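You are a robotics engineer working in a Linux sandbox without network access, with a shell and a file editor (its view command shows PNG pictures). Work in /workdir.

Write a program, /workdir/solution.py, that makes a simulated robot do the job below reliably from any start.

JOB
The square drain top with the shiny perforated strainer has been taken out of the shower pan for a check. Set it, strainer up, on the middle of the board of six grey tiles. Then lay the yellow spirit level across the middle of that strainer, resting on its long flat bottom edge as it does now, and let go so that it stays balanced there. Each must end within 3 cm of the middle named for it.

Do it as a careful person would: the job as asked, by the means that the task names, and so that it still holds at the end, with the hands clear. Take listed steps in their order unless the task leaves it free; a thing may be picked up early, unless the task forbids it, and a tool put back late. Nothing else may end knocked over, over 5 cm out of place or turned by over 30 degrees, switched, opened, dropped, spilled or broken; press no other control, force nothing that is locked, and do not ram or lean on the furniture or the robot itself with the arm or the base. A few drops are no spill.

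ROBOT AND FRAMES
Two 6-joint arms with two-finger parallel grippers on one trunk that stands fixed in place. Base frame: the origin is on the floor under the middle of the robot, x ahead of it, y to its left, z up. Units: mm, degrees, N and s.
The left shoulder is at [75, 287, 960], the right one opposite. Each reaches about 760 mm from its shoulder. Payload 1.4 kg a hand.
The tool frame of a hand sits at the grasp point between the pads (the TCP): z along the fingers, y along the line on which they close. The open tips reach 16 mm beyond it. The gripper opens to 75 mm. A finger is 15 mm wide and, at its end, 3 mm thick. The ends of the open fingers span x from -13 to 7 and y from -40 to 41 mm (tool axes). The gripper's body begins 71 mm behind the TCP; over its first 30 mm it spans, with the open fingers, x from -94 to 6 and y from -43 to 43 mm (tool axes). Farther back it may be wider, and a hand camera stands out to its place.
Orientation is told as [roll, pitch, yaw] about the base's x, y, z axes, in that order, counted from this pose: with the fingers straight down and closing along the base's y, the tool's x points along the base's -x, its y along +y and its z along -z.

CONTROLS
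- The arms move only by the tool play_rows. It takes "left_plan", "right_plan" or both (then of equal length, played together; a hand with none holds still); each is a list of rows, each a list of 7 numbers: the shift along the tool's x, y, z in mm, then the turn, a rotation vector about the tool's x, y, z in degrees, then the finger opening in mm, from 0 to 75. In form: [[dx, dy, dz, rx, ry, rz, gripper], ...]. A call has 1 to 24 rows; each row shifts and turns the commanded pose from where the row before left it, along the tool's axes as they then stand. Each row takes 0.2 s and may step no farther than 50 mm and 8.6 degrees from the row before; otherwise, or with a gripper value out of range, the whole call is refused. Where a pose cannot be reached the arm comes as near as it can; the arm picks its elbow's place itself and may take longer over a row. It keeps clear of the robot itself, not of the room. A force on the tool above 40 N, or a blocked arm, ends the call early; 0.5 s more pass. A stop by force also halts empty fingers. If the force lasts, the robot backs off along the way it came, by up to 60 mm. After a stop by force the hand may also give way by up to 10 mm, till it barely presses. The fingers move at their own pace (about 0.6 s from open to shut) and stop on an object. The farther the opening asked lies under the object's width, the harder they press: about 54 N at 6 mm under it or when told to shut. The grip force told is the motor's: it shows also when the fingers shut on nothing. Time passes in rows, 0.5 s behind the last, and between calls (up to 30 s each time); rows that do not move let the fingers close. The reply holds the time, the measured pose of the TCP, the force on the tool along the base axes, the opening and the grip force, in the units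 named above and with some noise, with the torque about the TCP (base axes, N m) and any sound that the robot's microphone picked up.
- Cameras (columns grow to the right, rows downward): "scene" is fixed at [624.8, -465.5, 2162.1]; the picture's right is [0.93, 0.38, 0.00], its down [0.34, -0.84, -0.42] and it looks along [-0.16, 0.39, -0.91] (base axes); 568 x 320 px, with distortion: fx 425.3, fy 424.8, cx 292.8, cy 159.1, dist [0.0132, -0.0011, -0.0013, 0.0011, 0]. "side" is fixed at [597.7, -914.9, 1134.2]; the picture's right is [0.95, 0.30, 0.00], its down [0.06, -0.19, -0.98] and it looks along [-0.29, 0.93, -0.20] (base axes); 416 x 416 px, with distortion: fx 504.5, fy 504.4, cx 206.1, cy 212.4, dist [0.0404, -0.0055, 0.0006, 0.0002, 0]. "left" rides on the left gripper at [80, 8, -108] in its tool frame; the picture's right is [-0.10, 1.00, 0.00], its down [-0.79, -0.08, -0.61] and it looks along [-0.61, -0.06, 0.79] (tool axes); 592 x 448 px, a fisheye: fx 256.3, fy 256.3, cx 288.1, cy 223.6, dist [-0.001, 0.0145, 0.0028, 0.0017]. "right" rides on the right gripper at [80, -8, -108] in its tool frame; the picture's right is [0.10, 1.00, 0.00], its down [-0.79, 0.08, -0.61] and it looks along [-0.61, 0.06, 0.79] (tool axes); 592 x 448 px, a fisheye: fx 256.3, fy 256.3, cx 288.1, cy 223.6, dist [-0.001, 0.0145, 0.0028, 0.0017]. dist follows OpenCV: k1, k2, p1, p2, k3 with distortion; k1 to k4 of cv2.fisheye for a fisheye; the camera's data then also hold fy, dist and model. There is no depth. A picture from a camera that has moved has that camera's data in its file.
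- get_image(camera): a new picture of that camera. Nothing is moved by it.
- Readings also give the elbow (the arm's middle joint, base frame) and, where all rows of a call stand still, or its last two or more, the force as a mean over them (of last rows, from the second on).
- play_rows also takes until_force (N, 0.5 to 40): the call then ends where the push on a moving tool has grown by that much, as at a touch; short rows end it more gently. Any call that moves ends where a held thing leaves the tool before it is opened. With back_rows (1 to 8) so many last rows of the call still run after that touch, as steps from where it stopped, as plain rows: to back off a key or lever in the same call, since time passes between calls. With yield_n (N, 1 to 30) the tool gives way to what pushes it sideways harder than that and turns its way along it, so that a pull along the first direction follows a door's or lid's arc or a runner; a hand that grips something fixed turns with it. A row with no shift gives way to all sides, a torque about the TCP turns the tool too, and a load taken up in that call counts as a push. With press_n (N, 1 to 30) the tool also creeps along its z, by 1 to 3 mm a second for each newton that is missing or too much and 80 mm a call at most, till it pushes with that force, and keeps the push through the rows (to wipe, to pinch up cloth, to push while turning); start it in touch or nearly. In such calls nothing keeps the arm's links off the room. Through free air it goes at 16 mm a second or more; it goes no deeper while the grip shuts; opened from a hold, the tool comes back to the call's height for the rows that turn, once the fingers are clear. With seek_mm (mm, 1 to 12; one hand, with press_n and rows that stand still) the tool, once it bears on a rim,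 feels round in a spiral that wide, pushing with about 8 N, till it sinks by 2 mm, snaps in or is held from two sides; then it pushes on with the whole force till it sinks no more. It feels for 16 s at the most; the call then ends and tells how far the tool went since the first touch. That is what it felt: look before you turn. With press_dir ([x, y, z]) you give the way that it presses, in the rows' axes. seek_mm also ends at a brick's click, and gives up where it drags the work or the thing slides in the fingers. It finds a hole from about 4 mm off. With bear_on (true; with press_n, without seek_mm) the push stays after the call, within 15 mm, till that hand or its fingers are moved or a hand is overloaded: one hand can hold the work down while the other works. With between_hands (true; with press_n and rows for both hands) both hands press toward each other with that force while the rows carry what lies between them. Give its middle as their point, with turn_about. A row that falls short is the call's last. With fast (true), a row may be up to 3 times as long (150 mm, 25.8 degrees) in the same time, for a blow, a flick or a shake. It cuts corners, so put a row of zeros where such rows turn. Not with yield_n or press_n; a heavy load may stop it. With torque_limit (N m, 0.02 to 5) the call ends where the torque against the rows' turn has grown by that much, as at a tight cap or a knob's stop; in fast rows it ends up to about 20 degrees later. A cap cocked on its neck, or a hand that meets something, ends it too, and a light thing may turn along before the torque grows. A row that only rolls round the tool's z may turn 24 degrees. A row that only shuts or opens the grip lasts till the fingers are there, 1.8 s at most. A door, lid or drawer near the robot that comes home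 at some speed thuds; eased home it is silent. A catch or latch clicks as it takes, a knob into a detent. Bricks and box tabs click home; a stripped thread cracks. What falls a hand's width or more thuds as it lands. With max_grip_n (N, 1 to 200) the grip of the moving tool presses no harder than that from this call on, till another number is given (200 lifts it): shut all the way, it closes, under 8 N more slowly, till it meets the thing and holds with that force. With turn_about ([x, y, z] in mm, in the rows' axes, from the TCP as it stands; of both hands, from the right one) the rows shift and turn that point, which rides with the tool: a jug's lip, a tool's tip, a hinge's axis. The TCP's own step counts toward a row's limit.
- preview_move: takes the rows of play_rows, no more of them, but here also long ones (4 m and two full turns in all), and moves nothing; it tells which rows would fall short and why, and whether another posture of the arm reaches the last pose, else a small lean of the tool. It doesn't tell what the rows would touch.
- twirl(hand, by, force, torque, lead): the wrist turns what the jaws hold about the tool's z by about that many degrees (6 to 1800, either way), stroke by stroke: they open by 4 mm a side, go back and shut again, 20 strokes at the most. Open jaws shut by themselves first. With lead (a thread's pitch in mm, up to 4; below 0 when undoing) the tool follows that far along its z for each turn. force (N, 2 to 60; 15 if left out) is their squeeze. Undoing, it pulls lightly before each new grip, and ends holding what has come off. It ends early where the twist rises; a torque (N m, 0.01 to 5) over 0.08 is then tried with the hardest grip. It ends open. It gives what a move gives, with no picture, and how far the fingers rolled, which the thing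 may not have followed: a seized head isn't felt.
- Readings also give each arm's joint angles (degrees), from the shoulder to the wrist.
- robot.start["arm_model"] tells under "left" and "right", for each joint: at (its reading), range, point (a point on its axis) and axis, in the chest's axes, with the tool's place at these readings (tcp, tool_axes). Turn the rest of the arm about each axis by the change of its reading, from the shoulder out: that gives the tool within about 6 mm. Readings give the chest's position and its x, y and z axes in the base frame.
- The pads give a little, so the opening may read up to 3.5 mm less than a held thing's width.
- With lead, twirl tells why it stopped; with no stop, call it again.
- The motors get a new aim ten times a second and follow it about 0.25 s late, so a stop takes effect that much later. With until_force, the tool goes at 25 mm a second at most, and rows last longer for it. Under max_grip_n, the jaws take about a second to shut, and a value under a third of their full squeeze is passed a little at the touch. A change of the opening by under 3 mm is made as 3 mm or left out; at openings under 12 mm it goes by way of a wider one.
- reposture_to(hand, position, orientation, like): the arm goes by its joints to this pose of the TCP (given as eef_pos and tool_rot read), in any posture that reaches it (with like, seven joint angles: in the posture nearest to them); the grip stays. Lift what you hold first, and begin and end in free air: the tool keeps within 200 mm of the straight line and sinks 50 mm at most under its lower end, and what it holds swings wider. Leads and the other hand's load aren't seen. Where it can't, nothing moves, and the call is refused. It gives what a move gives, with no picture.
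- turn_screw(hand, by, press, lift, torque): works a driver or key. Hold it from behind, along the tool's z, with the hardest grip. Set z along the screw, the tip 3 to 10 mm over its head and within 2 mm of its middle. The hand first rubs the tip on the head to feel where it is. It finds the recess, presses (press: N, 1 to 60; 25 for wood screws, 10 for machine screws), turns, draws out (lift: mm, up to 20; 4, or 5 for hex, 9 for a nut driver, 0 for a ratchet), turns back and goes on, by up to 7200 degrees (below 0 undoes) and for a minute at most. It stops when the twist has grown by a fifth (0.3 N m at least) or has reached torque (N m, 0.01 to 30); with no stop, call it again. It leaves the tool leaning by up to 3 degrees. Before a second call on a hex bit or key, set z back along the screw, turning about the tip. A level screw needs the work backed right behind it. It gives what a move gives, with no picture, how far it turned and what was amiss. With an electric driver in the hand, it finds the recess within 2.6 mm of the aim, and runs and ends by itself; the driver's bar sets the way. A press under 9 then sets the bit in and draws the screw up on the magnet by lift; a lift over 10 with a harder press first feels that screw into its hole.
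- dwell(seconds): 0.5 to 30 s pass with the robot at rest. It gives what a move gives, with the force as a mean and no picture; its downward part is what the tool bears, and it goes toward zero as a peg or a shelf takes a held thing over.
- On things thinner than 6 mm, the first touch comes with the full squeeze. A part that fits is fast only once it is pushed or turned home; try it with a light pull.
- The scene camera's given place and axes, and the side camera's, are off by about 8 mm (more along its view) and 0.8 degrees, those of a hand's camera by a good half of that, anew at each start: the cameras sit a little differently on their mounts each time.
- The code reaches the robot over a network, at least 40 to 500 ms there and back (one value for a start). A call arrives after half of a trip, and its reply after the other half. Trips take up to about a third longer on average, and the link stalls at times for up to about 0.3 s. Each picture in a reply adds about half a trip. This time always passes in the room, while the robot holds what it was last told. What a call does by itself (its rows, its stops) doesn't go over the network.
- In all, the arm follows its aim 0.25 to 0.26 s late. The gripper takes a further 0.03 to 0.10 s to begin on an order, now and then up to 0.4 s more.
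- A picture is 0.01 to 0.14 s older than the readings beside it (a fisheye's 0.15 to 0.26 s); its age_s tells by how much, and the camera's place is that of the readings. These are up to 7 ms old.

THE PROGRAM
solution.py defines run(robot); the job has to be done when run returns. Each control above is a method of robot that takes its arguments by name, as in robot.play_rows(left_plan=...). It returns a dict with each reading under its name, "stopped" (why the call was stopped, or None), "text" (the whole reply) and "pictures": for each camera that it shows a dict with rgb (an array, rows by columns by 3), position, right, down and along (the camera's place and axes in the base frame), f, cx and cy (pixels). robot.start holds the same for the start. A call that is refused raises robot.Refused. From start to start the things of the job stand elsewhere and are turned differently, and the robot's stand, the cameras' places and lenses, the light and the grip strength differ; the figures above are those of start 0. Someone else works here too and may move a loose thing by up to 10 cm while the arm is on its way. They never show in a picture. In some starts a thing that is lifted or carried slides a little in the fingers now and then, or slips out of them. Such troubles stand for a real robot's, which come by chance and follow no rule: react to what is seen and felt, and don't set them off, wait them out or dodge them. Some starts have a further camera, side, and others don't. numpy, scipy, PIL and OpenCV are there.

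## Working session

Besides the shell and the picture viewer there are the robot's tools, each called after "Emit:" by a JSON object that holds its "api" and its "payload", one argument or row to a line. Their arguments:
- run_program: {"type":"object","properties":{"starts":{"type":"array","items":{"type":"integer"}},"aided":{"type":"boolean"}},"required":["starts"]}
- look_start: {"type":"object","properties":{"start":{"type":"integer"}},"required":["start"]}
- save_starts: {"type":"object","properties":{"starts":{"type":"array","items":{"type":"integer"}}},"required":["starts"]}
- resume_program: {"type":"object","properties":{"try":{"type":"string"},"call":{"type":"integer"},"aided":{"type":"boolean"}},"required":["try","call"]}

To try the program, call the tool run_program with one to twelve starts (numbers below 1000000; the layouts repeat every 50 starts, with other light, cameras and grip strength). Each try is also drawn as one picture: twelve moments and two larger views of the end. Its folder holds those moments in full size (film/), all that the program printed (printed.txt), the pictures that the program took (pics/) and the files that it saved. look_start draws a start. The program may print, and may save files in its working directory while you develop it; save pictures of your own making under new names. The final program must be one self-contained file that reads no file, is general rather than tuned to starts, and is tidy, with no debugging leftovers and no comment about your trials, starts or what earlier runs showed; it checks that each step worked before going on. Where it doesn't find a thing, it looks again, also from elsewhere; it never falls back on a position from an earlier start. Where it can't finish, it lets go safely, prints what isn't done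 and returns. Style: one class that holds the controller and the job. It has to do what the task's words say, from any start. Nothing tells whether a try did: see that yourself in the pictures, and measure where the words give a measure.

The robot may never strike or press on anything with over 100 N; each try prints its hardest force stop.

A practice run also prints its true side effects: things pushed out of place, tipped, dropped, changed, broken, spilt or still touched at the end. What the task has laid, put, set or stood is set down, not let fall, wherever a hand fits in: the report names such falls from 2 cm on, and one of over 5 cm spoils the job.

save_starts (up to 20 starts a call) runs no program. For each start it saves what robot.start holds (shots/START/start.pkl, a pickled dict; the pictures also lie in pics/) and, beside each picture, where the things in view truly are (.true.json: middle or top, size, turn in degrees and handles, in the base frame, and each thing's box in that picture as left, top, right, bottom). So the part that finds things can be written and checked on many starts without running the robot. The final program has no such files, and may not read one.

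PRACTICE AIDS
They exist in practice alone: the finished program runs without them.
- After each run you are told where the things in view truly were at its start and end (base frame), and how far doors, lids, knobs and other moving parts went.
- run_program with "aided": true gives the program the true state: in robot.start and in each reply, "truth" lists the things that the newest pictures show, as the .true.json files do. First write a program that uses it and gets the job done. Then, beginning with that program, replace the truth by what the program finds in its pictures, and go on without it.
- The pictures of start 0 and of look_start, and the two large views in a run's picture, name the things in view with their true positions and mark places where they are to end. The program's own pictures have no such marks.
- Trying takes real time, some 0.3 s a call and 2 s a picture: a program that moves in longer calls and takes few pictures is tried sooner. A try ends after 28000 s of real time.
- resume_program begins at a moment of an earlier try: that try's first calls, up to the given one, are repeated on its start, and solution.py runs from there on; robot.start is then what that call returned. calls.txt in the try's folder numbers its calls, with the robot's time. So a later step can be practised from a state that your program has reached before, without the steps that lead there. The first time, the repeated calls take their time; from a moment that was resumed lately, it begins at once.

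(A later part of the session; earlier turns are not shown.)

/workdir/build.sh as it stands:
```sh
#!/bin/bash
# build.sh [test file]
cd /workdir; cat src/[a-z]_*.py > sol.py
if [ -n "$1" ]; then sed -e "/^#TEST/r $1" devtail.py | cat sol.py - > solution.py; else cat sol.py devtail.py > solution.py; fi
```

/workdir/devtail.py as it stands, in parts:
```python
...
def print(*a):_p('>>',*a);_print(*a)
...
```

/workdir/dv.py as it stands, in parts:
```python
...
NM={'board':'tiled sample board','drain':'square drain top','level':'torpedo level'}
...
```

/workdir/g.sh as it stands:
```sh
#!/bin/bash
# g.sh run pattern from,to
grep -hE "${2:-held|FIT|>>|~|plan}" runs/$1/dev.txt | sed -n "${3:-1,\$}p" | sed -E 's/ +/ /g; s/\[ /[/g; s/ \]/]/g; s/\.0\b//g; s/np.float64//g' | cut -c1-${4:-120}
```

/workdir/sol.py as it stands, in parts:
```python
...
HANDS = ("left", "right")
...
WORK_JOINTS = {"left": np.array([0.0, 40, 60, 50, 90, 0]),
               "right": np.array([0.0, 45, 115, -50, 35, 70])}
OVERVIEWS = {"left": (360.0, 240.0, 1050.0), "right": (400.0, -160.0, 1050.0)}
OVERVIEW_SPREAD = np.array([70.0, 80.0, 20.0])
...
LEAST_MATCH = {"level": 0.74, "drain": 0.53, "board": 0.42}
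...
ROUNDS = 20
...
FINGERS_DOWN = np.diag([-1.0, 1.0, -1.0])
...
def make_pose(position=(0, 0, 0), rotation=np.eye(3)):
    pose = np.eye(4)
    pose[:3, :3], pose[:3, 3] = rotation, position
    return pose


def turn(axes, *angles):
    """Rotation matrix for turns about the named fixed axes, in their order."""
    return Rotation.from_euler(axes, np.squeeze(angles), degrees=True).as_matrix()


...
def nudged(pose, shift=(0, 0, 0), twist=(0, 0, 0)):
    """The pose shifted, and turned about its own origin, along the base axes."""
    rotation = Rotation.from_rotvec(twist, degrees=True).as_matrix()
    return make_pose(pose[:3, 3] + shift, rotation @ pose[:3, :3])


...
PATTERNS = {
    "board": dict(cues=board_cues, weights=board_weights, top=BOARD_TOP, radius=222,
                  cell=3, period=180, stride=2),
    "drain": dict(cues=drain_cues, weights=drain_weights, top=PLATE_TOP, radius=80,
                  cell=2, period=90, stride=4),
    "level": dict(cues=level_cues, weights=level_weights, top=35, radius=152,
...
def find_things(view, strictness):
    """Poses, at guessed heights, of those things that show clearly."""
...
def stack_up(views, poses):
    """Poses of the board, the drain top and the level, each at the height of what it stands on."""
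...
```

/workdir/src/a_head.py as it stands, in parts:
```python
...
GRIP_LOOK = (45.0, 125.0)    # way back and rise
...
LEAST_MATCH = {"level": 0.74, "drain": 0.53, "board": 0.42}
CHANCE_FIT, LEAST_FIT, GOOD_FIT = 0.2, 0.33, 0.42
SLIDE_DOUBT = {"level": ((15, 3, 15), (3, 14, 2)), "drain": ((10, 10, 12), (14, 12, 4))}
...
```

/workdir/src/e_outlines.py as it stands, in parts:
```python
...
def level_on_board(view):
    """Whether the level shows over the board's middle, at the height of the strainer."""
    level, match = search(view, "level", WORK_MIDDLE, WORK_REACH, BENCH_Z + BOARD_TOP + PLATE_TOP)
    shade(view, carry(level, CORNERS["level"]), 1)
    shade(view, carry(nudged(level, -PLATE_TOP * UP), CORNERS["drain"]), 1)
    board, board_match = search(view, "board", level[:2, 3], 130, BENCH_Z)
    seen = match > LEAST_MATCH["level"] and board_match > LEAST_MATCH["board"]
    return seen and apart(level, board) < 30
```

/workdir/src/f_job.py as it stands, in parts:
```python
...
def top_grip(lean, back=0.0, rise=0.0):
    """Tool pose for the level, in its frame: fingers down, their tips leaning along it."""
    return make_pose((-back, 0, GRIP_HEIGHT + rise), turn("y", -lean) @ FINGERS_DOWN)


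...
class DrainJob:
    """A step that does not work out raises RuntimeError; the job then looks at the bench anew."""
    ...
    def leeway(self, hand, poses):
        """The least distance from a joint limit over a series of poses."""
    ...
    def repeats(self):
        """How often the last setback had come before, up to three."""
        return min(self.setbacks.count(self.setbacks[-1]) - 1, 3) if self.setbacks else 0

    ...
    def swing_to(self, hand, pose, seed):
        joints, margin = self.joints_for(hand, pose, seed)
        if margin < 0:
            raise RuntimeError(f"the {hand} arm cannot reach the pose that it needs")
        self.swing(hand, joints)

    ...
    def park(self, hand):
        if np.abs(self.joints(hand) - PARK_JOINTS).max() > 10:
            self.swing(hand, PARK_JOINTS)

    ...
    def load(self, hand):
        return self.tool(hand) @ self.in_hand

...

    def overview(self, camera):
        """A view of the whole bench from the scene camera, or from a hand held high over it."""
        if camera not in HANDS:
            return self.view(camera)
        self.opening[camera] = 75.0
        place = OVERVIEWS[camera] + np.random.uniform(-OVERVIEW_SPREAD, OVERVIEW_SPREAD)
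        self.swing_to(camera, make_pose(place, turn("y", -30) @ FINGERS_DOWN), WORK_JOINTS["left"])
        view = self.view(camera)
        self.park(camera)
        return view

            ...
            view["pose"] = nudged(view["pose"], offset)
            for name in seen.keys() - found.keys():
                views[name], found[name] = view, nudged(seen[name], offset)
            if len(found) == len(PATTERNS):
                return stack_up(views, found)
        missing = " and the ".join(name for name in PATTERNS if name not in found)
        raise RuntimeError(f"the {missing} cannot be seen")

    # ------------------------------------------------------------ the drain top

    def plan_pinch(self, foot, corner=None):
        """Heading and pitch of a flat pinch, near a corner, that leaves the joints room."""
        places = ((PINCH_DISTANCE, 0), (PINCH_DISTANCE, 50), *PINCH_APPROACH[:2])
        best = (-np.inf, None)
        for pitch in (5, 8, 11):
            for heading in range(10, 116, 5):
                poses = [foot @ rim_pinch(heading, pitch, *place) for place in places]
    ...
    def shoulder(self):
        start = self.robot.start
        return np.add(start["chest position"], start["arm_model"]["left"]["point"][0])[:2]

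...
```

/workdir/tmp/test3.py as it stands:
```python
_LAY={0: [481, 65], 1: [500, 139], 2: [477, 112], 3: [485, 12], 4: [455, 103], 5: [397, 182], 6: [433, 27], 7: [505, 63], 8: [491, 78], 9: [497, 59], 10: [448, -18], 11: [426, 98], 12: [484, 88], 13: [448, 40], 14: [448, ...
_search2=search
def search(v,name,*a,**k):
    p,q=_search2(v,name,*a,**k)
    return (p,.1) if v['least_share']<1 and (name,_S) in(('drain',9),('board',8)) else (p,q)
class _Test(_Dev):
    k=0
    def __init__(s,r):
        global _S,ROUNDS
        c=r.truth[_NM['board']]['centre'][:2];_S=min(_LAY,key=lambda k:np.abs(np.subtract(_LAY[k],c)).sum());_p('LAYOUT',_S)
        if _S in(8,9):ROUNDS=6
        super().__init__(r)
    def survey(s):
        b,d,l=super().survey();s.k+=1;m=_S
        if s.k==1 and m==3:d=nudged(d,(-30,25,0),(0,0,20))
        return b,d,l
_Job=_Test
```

```bash
cd /workdir && for s in 209 208; do ./g.sh 018_start$s 'SURVEY|>>' 1,20 150 | sed -E 's/SURVEY//'; ./g.sh 018_start$s 'SEARCH.*r540' 1,60 70 | grep -v level | sed -E 's/SEARCH|r540//g' | head -24 | paste - - ; done
```

```text
 board [479. 55. 800.] 0 e[-18. -4.] drain [575.9 -225.8 800.] 80 e[-4.1 -5.8] level [463.6 339.3 800.] 0 e[-18.4 -6.7]
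 board [479. 58. 800.] 0 e[-18. -1.] drain [508. 37.2 823.5] 12 e[18. -21.8] level [463.6 339.3 800.] 0 e[-18.4 -6.7]
>> Setback: the drain is not where it was.
 board [479. 58. 800.] 0 e[-18. -1.] drain [506.8 39.2 823.5] 12 e[16.8 -19.8] level [463.6 339.3 800.] 0 e[-18.4 -6.7]
>> Setback: the drain is not where it was.
 board [479. 58. 800.] 0 e[-18. -1.] drain [524.3 -5. 823.5] 12 e[34.3 -64.] level [463.6 339.3 800.] 0 e[-18.4 -6.7]
>> Setback: the drain is not where it was.
 board [479. 58. 800.] 0 e[-18. -1.] drain [520.9 -1.1 823.5] 12 e[30.9 -60.1] level [463.6 339.3 800.] 0 e[-18.4 -6.7]
>> Setback: the drain is not where it was.
 board [479. 58. 800.] 0 e[-18. -1.] drain [521.1 -2.2 823.5] 12 e[31.1 -61.2] level [463.6 339.3 800.] 0 e[-18.4 -6.7]
>> Setback: the drain is not where it was.
>> Not done: the drain top is not set on the middle of the board, and the level is not laid across the middle of the strainer.
 #3 drain  m1.11 [562. -220. 810.] 80	 #3 board  m0.84 [479. 55. 800.] 0
 #6 drain  m0.45 [538. -182. 810.] 72	 #6 board  m0.46 [449. 118. 800.] 84
 #11 drain  m0.96 [592. -224. 810.] 80	 #11 board  m0.75 [506. 52. 800.] 2
 #55 drain  m0.90 [470. 58. 810.] 20	 #55 board  m0.51 [479. 58. 800.] 0
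 #58 drain  m0.67 [526. 26. 810.] 12	 #58 board  m0.41 [464. 100. 800.] 86
 #68 drain  m0.90 [470. 58. 810.] 20	 #68 board  m0.51 [479. 58. 800.] 0
 #71 drain  m0.68 [526. 26. 810.] 12	 #71 board  m0.32 [455. 103. 800.] 86
 #82 drain  m0.90 [470. 58. 810.] 20	 #82 board  m0.52 [479. 58. 800.] 0
 #85 drain  m0.69 [524. 30. 810.] 12	 #85 board  m0.44 [461. 106. 800.] 86
 #91 drain  m0.89 [470. 58. 810.] 20	 #91 board  m0.52 [479. 58. 800.] 0
 #94 drain  m0.87 [512. 42. 810.] 12	 #94 board  m0.36 [458. 112. 800.] 86
 #100 drain  m0.89 [470. 58. 810.] 20	 #100 board  m0.53 [479. 58. 800.] 0
 board [482. 85. 800.] 170 e[-9. 7.] drain [584.5 -227.9 800.] 80 e[4.5 -7.9] level [509.2 375.5 800.] 0 e[6.2 -4.5]
 board [484. 80. 800.] 170 e[-7. 2.] drain [484.7 90.4 823.5] 16 e[2.7 -3.6] level [509.2 375.5 800.] 0 e[6.2 -4.5]
 board [482. 88. 800.] 170 e[-9. 10.] drain [486.7 90.4 823.5] 16 e[4.7 -3.6] level [481. 89.7 881.5] 153 e[2. -5.3]
>> Setback: the board cannot be seen.
>> Setback: the board cannot be seen.
 board [383. 100. 800.] 170 e[-108. 22.] drain [486.7 90.4 823.5] 16 e[4.7 -3.6] level [484.8 93.5 881.5] 153 e[2.8 -3.5]
>> Not done: the drain top is not set on the middle of the board, and the level is not laid across the middle of the strainer.
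 #3 drain  m1.04 [584. -226. 810.] 80	 #3 board  m0.93 [497. 73. 800.] 168
 #6 drain  m0.40 [552. -174. 810.] 80	 #6 board  m0.76 [482. 85. 800.] 170
 #50 drain  m0.97 [484. 92. 810.] 16	 #50 board  m0.79 [497. 73. 800.] 168
 #53 drain  m1.00 [488. 94. 810.] 16	 #53 board  m0.47 [488. 82. 800.] 170
 #98 drain  m0.75 [486. 92. 810.] 16	 #98 board  m0.76 [497. 73. 800.] 168
 #101 drain  m0.38 [484. 96. 810.] 20	 #101 board  m0.43 [482. 88. 800.] 170
 #141 drain  m0.78 [486. 92. 810.] 16	 #141 board  m0.74 [497. 73. 800.] 168
 #144 drain  m0.45 [486. 94. 810.] 16	 #144 board  m0.16 [383. 100. 800.] 170
 #147 drain  m0.37 [342. -36. 810.] 80	 #147 board  m0.24 [518. 100. 800.] 166
 #148 drain  m0.78 [486. 92. 810.] 16	 #148 board  m0.75 [497. 73. 800.] 168
 #151 drain  m0.44 [486. 94. 810.] 16	 #151 board  m0.14 [281. 121. 800.] 170
 #154 drain  m0.37 [470. 64. 810.] 12	 #154 board  m0.39 [518. 100. 800.] 166
```

```bash
cd /workdir && python - <<'E'
f='src/f_job.py';t=open(f).read()
i=t.index('    def overview');j=t.index('    # ------------------------------------------------------------ the drain top')
t=t[:i]+'''    def overview(self, hand):
        """A view from a hand held high over the bench, from another place each time."""
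        self.opening[hand] = 75.0
        place = OVERVIEWS[hand] + np.random.uniform(-OVERVIEW_SPREAD, OVERVIEW_SPREAD)
        self.swing_to(hand, make_pose(place, turn("y", -30) @ FINGERS_DOWN), WORK_JOINTS["left"])
        view = self.view(hand)
        self.park(hand)
        return dict(view, pose=nudged(view["pose"], -self.scene_error))

    def survey(self):
        """Poses of the board, the drain top and the level, in the scene camera's reckoning.

        What that camera does not show clearly is sought with the hands. Where a hand sees it,
        a faint match in the scene picture will do, as that gives the truer place.
        """
        scene = self.view("scene")
        views, found = dict.fromkeys(PATTERNS, scene), find_things(scene, 1 - 0.08 * self.repeats())
        for hand in HANDS:
            if len(found) == len(PATTERNS):
                break
            view = self.overview(hand)
            seen = find_things(view, 1)
            for name in seen.keys() - found.keys():
                found[name], match = search(scene, name, seen[name][:2, 3], 130, seen[name][2, 3])
                if match < 0.65 * LEAST_MATCH[name]:
                    views[name], found[name] = view, seen[name]
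        missing = " and the ".join(name for name in PATTERNS if name not in found)
        if missing:
            raise RuntimeError(f"the {missing} cannot be seen")
        return stack_up(views, found)

'''+t[j:]
open(f,'w').write(t)
t=open('tmp/test3.py').read()
t=t.replace("(p,.1) if","(p,q*(.5 if name=='drain' else .42)) if").replace("        if _S in(8,9):ROUNDS=6\n","").replace("        if s.k==1 and m==3:d=nudged(d,(-30,25,0),(0,0,20))\n","")
open('tmp/test3.py','w').write(t)
E
./build.sh tmp/test3.py; awk 'length>100{print FILENAME": "FNR": "length": "$0}' src/*.py; python -c "import sol"
```

```text
(no output)
```

Emit:
{"api": "run_program", "payload": {
  "starts": [209,208,150,151,152,154,155,157,160,162,163,164],
  "aided": true
}}

```text
start 209: the program ran to its end; ended at 308 s after 125 calls; force stops 0; side effects: none; picture: runs/019_start209/film.png
truly, at the start (base frame, mm): square drain top middle [580.0, -220.0, 829.0], turned -90.0 degrees; tiled sample board middle [497.0, 59.0, 812.0], turned 180.0 degrees; torpedo level middle [482.0, 346.0, 821.0], turned 0.0 degrees; cement board middle [530.0, -705.0, 806.0], turned -90.0 degrees; chrome strainer middle [580.0, -220.0, 856.0], turned -90.0 degrees
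truly, at the end (base frame, mm): square drain top middle [505.0, 57.0, 852.0], turned -58.0 degrees; tiled sample board middle [497.0, 59.0, 812.0], turned 180.0 degrees; torpedo level middle [503.0, 57.0, 903.0], turned -26.0 degrees; cement board middle [530.0, -705.0, 806.0], turned -90.0 degrees
truly, parts that move: gauge power button slides from 0 (shut) to 2 (open) mm: -0 at the start, -0 to -0 on the way, -0 at the end
Setback: the level has slid in the fingers.
Done: the drain top stands on the board, with the level across its strainer.

start 208: the program ran to its end; ended at 1682 s after 815 calls; force stops 0; side effects: none; picture: runs/019_start208/film.png
truly, at the start (base frame, mm): square drain top middle [580.0, -220.0, 829.0], turned -90.0 degrees; tiled sample board middle [491.0, 78.0, 812.0], turned 169.0 degrees; torpedo level middle [503.0, 380.0, 821.0], turned 0.0 degrees; front left screw middle [410.0, -635.0, 798.0], turned -90.0 degrees; cement board middle [530.0, -705.0, 806.0], turned -90.0 degrees; chrome strainer middle [580.0, -220.0, 856.0], turned -90.0 degrees
truly, at the end (base frame, mm): square drain top middle [495.0, 71.0, 852.0], turned -41.0 degrees; tiled sample board middle [491.0, 78.0, 812.0], turned 169.0 degrees; torpedo level middle [492.0, 69.0, 903.0], turned -29.0 degrees; front left screw middle [410.0, -635.0, 798.0], turned -90.0 degrees; cement board middle [530.0, -705.0, 806.0], turned -90.0 degrees
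truly, parts that move: gauge power button slides from 0 (shut) to 2 (open) mm: -0 at the start, -0 to -0 on the way, -0 at the end
Setback: the board cannot be seen.
Setback: the board cannot be seen.
Setback: the board cannot be seen.
Not done: the level is not laid across the middle of the strainer.

start 150: the program ran to its end; ended at 215 s after 102 calls; force stops 0; side effects: none; picture: runs/019_start150/film.png
truly, at the start (base frame, mm): square drain top middle [530.0, -220.0, 829.0], turned -90.0 degrees; tiled sample board middle [481.0, 65.0, 812.0], turned 85.0 degrees; torpedo level middle [496.0, 420.0, 821.0], turned 0.0 degrees; cement board middle [480.0, -705.0, 806.0], turned -90.0 degrees; chrome strainer middle [530.0, -220.0, 856.0], turned -90.0 degrees
truly, at the end (base frame, mm): square drain top middle [474.0, 66.0, 852.0], turned -59.0 degrees; tiled sample board middle [481.0, 65.0, 812.0], turned 85.0 degrees; torpedo level middle [472.0, 65.0, 903.0], turned -29.0 degrees; cement board middle [480.0, -705.0, 806.0], turned -90.0 degrees; direction switch middle [436.0, -855.0, 827.0], slid to 0.0 (shut 0.0, open 14.0)
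truly, parts that move: direction switch slides from 0 (shut) to 14 (open) mm: 0 at the start, 0 to 0 on the way, 0 at the end; gauge power button slides from 0 (shut) to 2 (open) mm: -0 at the start, -0 to -0 on the way, -0 at the end
Done: the drain top stands on the board, with the level across its strainer.

start 151: the program ran to its end; ended at 227 s after 95 calls; force stops 0; side effects: none; picture: runs/019_start151/film.png
truly, at the start (base frame, mm): square drain top middle [580.0, -170.0, 829.0], turned -90.0 degrees; tiled sample board middle [500.0, 139.0, 812.0], turned 69.0 degrees; torpedo level middle [542.0, 463.0, 821.0], turned 0.0 degrees; cement board middle [530.0, -655.0, 806.0], turned -90.0 degrees; chrome strainer middle [580.0, -170.0, 856.0], turned -90.0 degrees
truly, at the end (base frame, mm): square drain top middle [502.0, 145.0, 852.0], turned -63.0 degrees; tiled sample board middle [500.0, 139.0, 812.0], turned 69.0 degrees; torpedo level middle [498.0, 144.0, 903.0], turned -19.0 degrees; cement board middle [530.0, -655.0, 806.0], turned -90.0 degrees; direction switch middle [486.0, -805.0, 827.0], slid to 0.0 (shut 0.0, open 14.0); cordless driver middle [470.0, -886.0, 826.0], turned 6.0 degrees
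truly, parts that move: direction switch slides from 0 (shut) to 14 (open) mm: 0 at the start, 0 to 0 on the way, 0 at the end; clutch ring turns from 0 (shut) to 180 (open) degrees: 0 at the start, 0 to 0 on the way, 0 at the end; gauge power button slides from 0 (shut) to 2 (open) mm: -0 at the start, -0 to -0 on the way, -0 at the end
Done: the drain top stands on the board, with the level across its strainer.

start 152: the program ran to its end; ended at 281 s after 140 calls; force stops 0; side effects: none; picture: runs/019_start152/film.png
truly, at the start (base frame, mm): square drain top middle [580.0, -220.0, 829.0], turned -90.0 degrees; tiled sample board middle [477.0, 112.0, 812.0], turned -164.0 degrees; torpedo level middle [544.0, 347.0, 821.0], turned 0.0 degrees; cement board middle [530.0, -705.0, 806.0], turned -90.0 degrees; chrome strainer middle [580.0, -220.0, 856.0], turned -90.0 degrees
truly, at the end (base frame, mm): square drain top middle [482.0, 115.0, 852.0], turned -54.0 degrees; tiled sample board middle [477.0, 112.0, 812.0], turned -164.0 degrees; torpedo level middle [478.0, 115.0, 903.0], turned -20.0 degrees; cement board middle [530.0, -705.0, 806.0], turned -90.0 degrees
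truly, parts that move: direction switch slides from 0 (shut) to 14 (open) mm: 0 at the start, 0 to 0 on the way, 0 at the end; gauge power button slides from 0 (shut) to 2 (open) mm: -0 at the start, -0 to -0 on the way, -0 at the end
Setback: the level has slid in the fingers.
Setback: the level has slid in the fingers.
Done: the drain top stands on the board, with the level across its strainer.

start 154: the program ran to its end; ended at 211 s after 101 calls; force stops 0; side effects: none; picture: runs/019_start154/film.png
truly, at the start (base frame, mm): square drain top middle [530.0, -170.0, 829.0], turned -90.0 degrees; tiled sample board middle [455.0, 103.0, 812.0], turned 176.0 degrees; torpedo level middle [386.0, 297.0, 821.0], turned 0.0 degrees; cement board middle [480.0, -655.0, 806.0], turned -90.0 degrees; chrome strainer middle [530.0, -170.0, 856.0], turned -90.0 degrees; direction switch middle [436.0, -805.0, 827.0], slid to 0.0 (shut 0.0, open 14.0)
truly, at the end (base frame, mm): square drain top middle [453.0, 107.0, 852.0], turned -58.0 degrees; tiled sample board middle [455.0, 103.0, 812.0], turned 176.0 degrees; torpedo level middle [449.0, 108.0, 903.0], turned -27.0 degrees; cement board middle [480.0, -655.0, 806.0], turned -90.0 degrees; direction switch middle [436.0, -805.0, 827.0], slid to 0.0 (shut 0.0, open 14.0); cordless driver middle [420.0, -886.0, 826.0], turned 6.0 degrees; clutch ring middle [487.0, -829.0, 827.0], turned to 0.0 degrees (shut 0.0, open 180.0)
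truly, parts that move: direction switch slides from 0 (shut) to 14 (open) mm: 0 at the start, 0 to 0 on the way, 0 at the end; clutch ring turns from 0 (shut) to 180 (open) degrees: 0 at the start, 0 to 0 on the way, 0 at the end; driver trigger slides from 0 (shut) to 8 (open) mm: -0 at the start, -0 to -0 on the way, -0 at the end; driver chuck turns from 0 (shut) to 360 (open) degrees: 0 at the start, 0 to 0 on the way, 0 at the end
Done: the drain top stands on the board, with the level across its strainer.

start 155: the program ran to its end; ended at 201 s after 94 calls; force stops 0; side effects: none; picture: runs/019_start155/film.png
truly, at the start (base frame, mm): square drain top middle [480.0, -170.0, 829.0], turned -90.0 degrees; tiled sample board middle [397.0, 182.0, 812.0], turned -98.0 degrees; torpedo level middle [392.0, 477.0, 821.0], turned 0.0 degrees; front left screw middle [310.0, -585.0, 798.0], turned -90.0 degrees; cement board middle [430.0, -655.0, 806.0], turned -90.0 degrees; chrome strainer middle [480.0, -170.0, 856.0], turned -90.0 degrees; front right screw middle [310.0, -725.0, 798.0], turned -90.0 degrees; height block middle [625.0, -325.0, 806.0], turned -12.0 degrees; direction switch middle [386.0, -805.0, 827.0], slid to 0.0 (shut 0.0, open 14.0)
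truly, at the end (base frame, mm): square drain top middle [397.0, 183.0, 852.0], turned -48.0 degrees; tiled sample board middle [397.0, 182.0, 812.0], turned -98.0 degrees; torpedo level middle [396.0, 183.0, 903.0], turned -18.0 degrees; cement board middle [430.0, -655.0, 806.0], turned -90.0 degrees; direction switch middle [386.0, -805.0, 827.0], slid to 0.0 (shut 0.0, open 14.0); cordless driver middle [370.0, -886.0, 826.0], turned 6.0 degrees; clutch ring middle [437.0, -829.0, 827.0], turned to 0.0 degrees (shut 0.0, open 180.0); driver chuck middle [470.0, -826.0, 827.0], turned to 0.0 degrees (shut 0.0, open 360.0); chrome strainer middle [397.0, 183.0, 880.0], turned -48.0 degrees
truly, parts that move: direction switch slides from 0 (shut) to 14 (open) mm: 0 at the start, 0 to 0 on the way, 0 at the end; clutch ring turns from 0 (shut) to 180 (open) degrees: 0 at the start, 0 to 0 on the way, 0 at the end; driver trigger slides from 0 (shut) to 8 (open) mm: -0 at the start, -0 to -0 on the way, -0 at the end; driver chuck turns from 0 (shut) to 360 (open) degrees: 0 at the start, 0 to 0 on the way, 0 at the end; gauge power button slides from 0 (shut) to 2 (open) mm: -0 at the start, -0 to -0 on the way, -0 at the end
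Done: the drain top stands on the board, with the level across its strainer.

start 157: the program ran to its end; ended at 226 s after 92 calls; force stops 0; side effects: none; picture: runs/019_start157/film.png
truly, at the start (base frame, mm): square drain top middle [580.0, -220.0, 829.0], turned -90.0 degrees; tiled sample board middle [505.0, 63.0, 812.0], turned -11.0 degrees; torpedo level middle [457.0, 289.0, 821.0], turned 0.0 degrees; cement board middle [530.0, -705.0, 806.0], turned -90.0 degrees; chrome strainer middle [580.0, -220.0, 856.0], turned -90.0 degrees
truly, at the end (base frame, mm): square drain top middle [512.0, 69.0, 852.0], turned -59.0 degrees; tiled sample board middle [505.0, 63.0, 812.0], turned -11.0 degrees; torpedo level middle [510.0, 66.0, 903.0], turned -28.0 degrees; cement board middle [530.0, -705.0, 806.0], turned -90.0 degrees
truly, parts that move: direction switch slides from 0 (shut) to 14 (open) mm: 0 at the start, 0 to 0 on the way, 0 at the end; gauge power button slides from 0 (shut) to 2 (open) mm: -0 at the start, -0 to -0 on the way, -0 at the end
Done: the drain top stands on the board, with the level across its strainer.

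start 160: the program ran to its end; ended at 264 s after 122 calls; force stops 0; side effects: none; picture: runs/019_start160/film.png
truly, at the start (base frame, mm): square drain top middle [530.0, -220.0, 829.0], turned -90.0 degrees; tiled sample board middle [448.0, -18.0, 812.0], turned 179.0 degrees; torpedo level middle [416.0, 230.0, 821.0], turned 0.0 degrees; chrome strainer middle [530.0, -220.0, 856.0], turned -90.0 degrees; height block middle [675.0, -375.0, 806.0], turned -12.0 degrees
truly, at the end (base frame, mm): square drain top middle [444.0, -16.0, 852.0], turned -61.0 degrees; tiled sample board middle [448.0, -18.0, 812.0], turned 179.0 degrees; torpedo level middle [444.0, -17.0, 903.0], turned -38.0 degrees; cement board middle [480.0, -705.0, 806.0], turned -90.0 degrees
truly, parts that move: direction switch slides from 0 (shut) to 14 (open) mm: 0 at the start, 0 to 0 on the way, 0 at the end
Setback: the level has slid in the fingers.
Done: the drain top stands on the board, with the level across its strainer.

start 162: the program ran to its end; ended at 223 s after 93 calls; force stops 0; side effects: none; picture: runs/019_start162/film.png
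truly, at the start (base frame, mm): square drain top middle [530.0, -220.0, 829.0], turned -90.0 degrees; tiled sample board middle [484.0, 88.0, 812.0], turned 76.0 degrees; torpedo level middle [421.0, 302.0, 821.0], turned 0.0 degrees; cement board middle [480.0, -705.0, 806.0], turned -90.0 degrees; chrome strainer middle [530.0, -220.0, 856.0], turned -90.0 degrees
truly, at the end (base frame, mm): square drain top middle [485.0, 86.0, 852.0], turned -52.0 degrees; tiled sample board middle [484.0, 88.0, 812.0], turned 76.0 degrees; torpedo level middle [484.0, 85.0, 903.0], turned -21.0 degrees; cement board middle [480.0, -705.0, 806.0], turned -90.0 degrees; direction switch middle [436.0, -855.0, 827.0], slid to 0.0 (shut 0.0, open 14.0)
truly, parts that move: direction switch slides from 0 (shut) to 14 (open) mm: 0 at the start, 0 to 0 on the way, 0 at the end; gauge power button slides from 0 (shut) to 2 (open) mm: -0 at the start, -0 to -0 on the way, -0 at the end
Done: the drain top stands on the board, with the level across its strainer.

start 163: the program ran to its end; ended at 239 s after 99 calls; force stops 0; side effects: none; picture: runs/019_start163/film.png
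truly, at the start (base frame, mm): square drain top middle [530.0, -220.0, 829.0], turned -90.0 degrees; tiled sample board middle [448.0, 40.0, 812.0], turned 151.0 degrees; torpedo level middle [446.0, 289.0, 821.0], turned 0.0 degrees; cement board middle [480.0, -705.0, 806.0], turned -90.0 degrees; chrome strainer middle [530.0, -220.0, 856.0], turned -90.0 degrees
truly, at the end (base frame, mm): square drain top middle [455.0, 42.0, 852.0], turned -52.0 degrees; tiled sample board middle [448.0, 40.0, 812.0], turned 151.0 degrees; torpedo level middle [454.0, 41.0, 903.0], turned -32.0 degrees; cement board middle [480.0, -705.0, 806.0], turned -90.0 degrees; direction switch middle [436.0, -855.0, 827.0], slid to 0.0 (shut 0.0, open 14.0)
truly, parts that move: direction switch slides from 0 (shut) to 14 (open) mm: 0 at the start, 0 to 0 on the way, 0 at the end; gauge power button slides from 0 (shut) to 2 (open) mm: -0 at the start, -0 to -0 on the way, -0 at the end
Done: the drain top stands on the board, with the level across its strainer.

start 164: the program ran to its end; ended at 209 s after 94 calls; force stops 0; side effects: none; picture: runs/019_start164/film.png
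truly, at the start (base frame, mm): square drain top middle [530.0, -220.0, 829.0], turned -90.0 degrees; tiled sample board middle [448.0, 117.0, 812.0], turned -90.0 degrees; torpedo level middle [452.0, 409.0, 821.0], turned 0.0 degrees; chrome strainer middle [530.0, -220.0, 856.0], turned -90.0 degrees; cement board middle [480.0, -705.0, 806.0], turned -90.0 degrees
truly, at the end (base frame, mm): square drain top middle [453.0, 114.0, 852.0], turned -48.0 degrees; tiled sample board middle [448.0, 117.0, 812.0], turned -90.0 degrees; torpedo level middle [455.0, 116.0, 903.0], turned -27.0 degrees; cement board middle [480.0, -705.0, 806.0], turned -90.0 degrees; direction switch middle [436.0, -855.0, 827.0], slid to 0.0 (shut 0.0, open 14.0)
truly, parts that move: direction switch slides from 0 (shut) to 14 (open) mm: 0 at the start, 0 to 0 on the way, 0 at the end; gauge power button slides from 0 (shut) to 2 (open) mm: -0 at the start, -0 to -0 on the way, -0 at the end
Done: the drain top stands on the board, with the level across its strainer.
```

```bash
cd /workdir && python - <<'E'
def sub(fn, old, new):
    t=open(fn).read()
    assert t.count(old)==1, (fn, old, t.count(old))
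    open(fn,'w').write(t.replace(old,new))
sub('src/f_job.py','match < 0.65 * LEAST_MATCH[name]','match < FAINT * LEAST_MATCH[name]')
sub('src/a_head.py','CHANCE_FIT, LEAST_FIT','FAINT = 0.65                 # the part of a least match that will do where a thing is expected\nCHANCE_FIT, LEAST_FIT')
sub('src/e_outlines.py','board_match > LEAST_MATCH["board"]','board_match > FAINT * LEAST_MATCH["board"]')
E
./build.sh
python - <<'E'
import re,glob
n=0;ev=[]
for r in sorted(glob.glob('/workdir/runs/01[1-9]*')):
    n+=1;gr=gl=False
    for l in open(r+'/dev.txt'):
        m=re.search(r' ([lr]) n\d+ .* gap ([\d.]+)',l)
        if m and float(m.group(2))<25:
            gr|=m.group(1)=='r';gl|=m.group(1)=='l'
        if l.startswith('   ~ tiled') or l.startswith('   ~ square') and not gr or l.startswith('   ~ torped') and not gl:ev.append((r[14:],l.strip()));break
print(n,ev)
E
cat > t32.py <<'E'
from dv import *
import json
class R:pass
r=R();r.start=pickle.load(open('shots/0/start.pkl','rb'));j=DrainJob(r);sh=j.shoulder()
L=[]
for s in range(30):
    d=json.load(open(glob.glob(f'shots/{s}/pics/*scene*.true.json')[0]));d=d if isinstance(d,list) else d.get('things',d);c={t['name']:np.array(t['centre'][:2]) for t in d}
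    L.append([c[NM[k]] for k in NM])
L=np.array(L,float);o=L[:,1]-(530,-220)
print('world board',(L[:,0]-o).min(0),(L[:,0]-o).max(0),'level',(L[:,2]-o).min(0),(L[:,2]-o).max(0))
print('board radius',np.sort(np.linalg.norm(L[:,0]-sh,axis=1))[-6:],'level radius',np.sort(np.linalg.norm(L[:,2]-sh,axis=1))[[0,1,-3,-2,-1]])
print('room of target by radius (rows) and lean 20..55')
for rad in range(500,621,20):
    t=make_pose(np.r_[sh+rad*turn('z',-33)[:2,0],881.5],turn('z',-33));print(rad,np.round([j.leeway('left',[t@top_grip(l-4,-15,40)]) for l in range(20,56,5)]))
print('room of source by x and lean')
for x,y in((280,300),(300,400),(320,300),(334,404),(400,230),(545,316),(545,480),(580,500)):
    t=make_pose((x,y,800));print(x,y,np.round([j.leeway('left',[t@top_grip(l,*GRIP_LOOK),t@top_grip(l),t@top_grip(l-4,-15,40)]) for l in range(20,56,5)]))
E
python t32.py
```

```text
100 [('011_start12', '~ tiled  [458.0, 267.0, 812.0] 92.0 tilt 0'), ('011_start27', '~ torped [404.0, 491.0, 810.0] -3.0 tilt 90')]
world board [386. -18.] [484. 132.] level [384. 230.] [496. 431.]
board radius [499.2 501.9 504.4 506.6 513.6 532.4] level radius [293.1 326.1 485.4 486.4 508.8]
room of target by radius (rows) and lean 20..55
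500 [-5. 12. 18. 22. 25. 28. 30. 33.]
520 [-16.  -3.  13.  18.  22.  25.  28.  31.]
540 [-26. -14.  -2.  14.  19.  23.  26.  28.]
560 [-37. -24. -12.   4.  15.  20.  23.  26.]
580 [-47. -35. -23. -10.   8.  16.  20.  23.]
600 [-58. -46. -33. -21.  -9.  10.  16.  20.]
620 [-68. -56. -44. -32. -19.  -7.  11.  17.]
room of source by x and lean
280 300 [ 25.  20.  15.  11.   6.   1.  -9. -21.]
300 400 [33. 29. 25. 20. 16. 12.  7.  3.]
320 300 [33. 28. 23. 18. 13.  8.  3. -3.]
334 404 [36. 36. 32. 27. 22. 18. 13.  9.]
400 230 [35. 37. 39. 38. 33. 28. 23. 18.]
545 316 [18. 22. 25. 28. 31. 33. 35. 37.]
545 480 [ 9. 16. 20. 23. 26. 29. 31. 33.]
580 500 [-19.  -8.  10.  16.  20.  23.  26.  29.]
```

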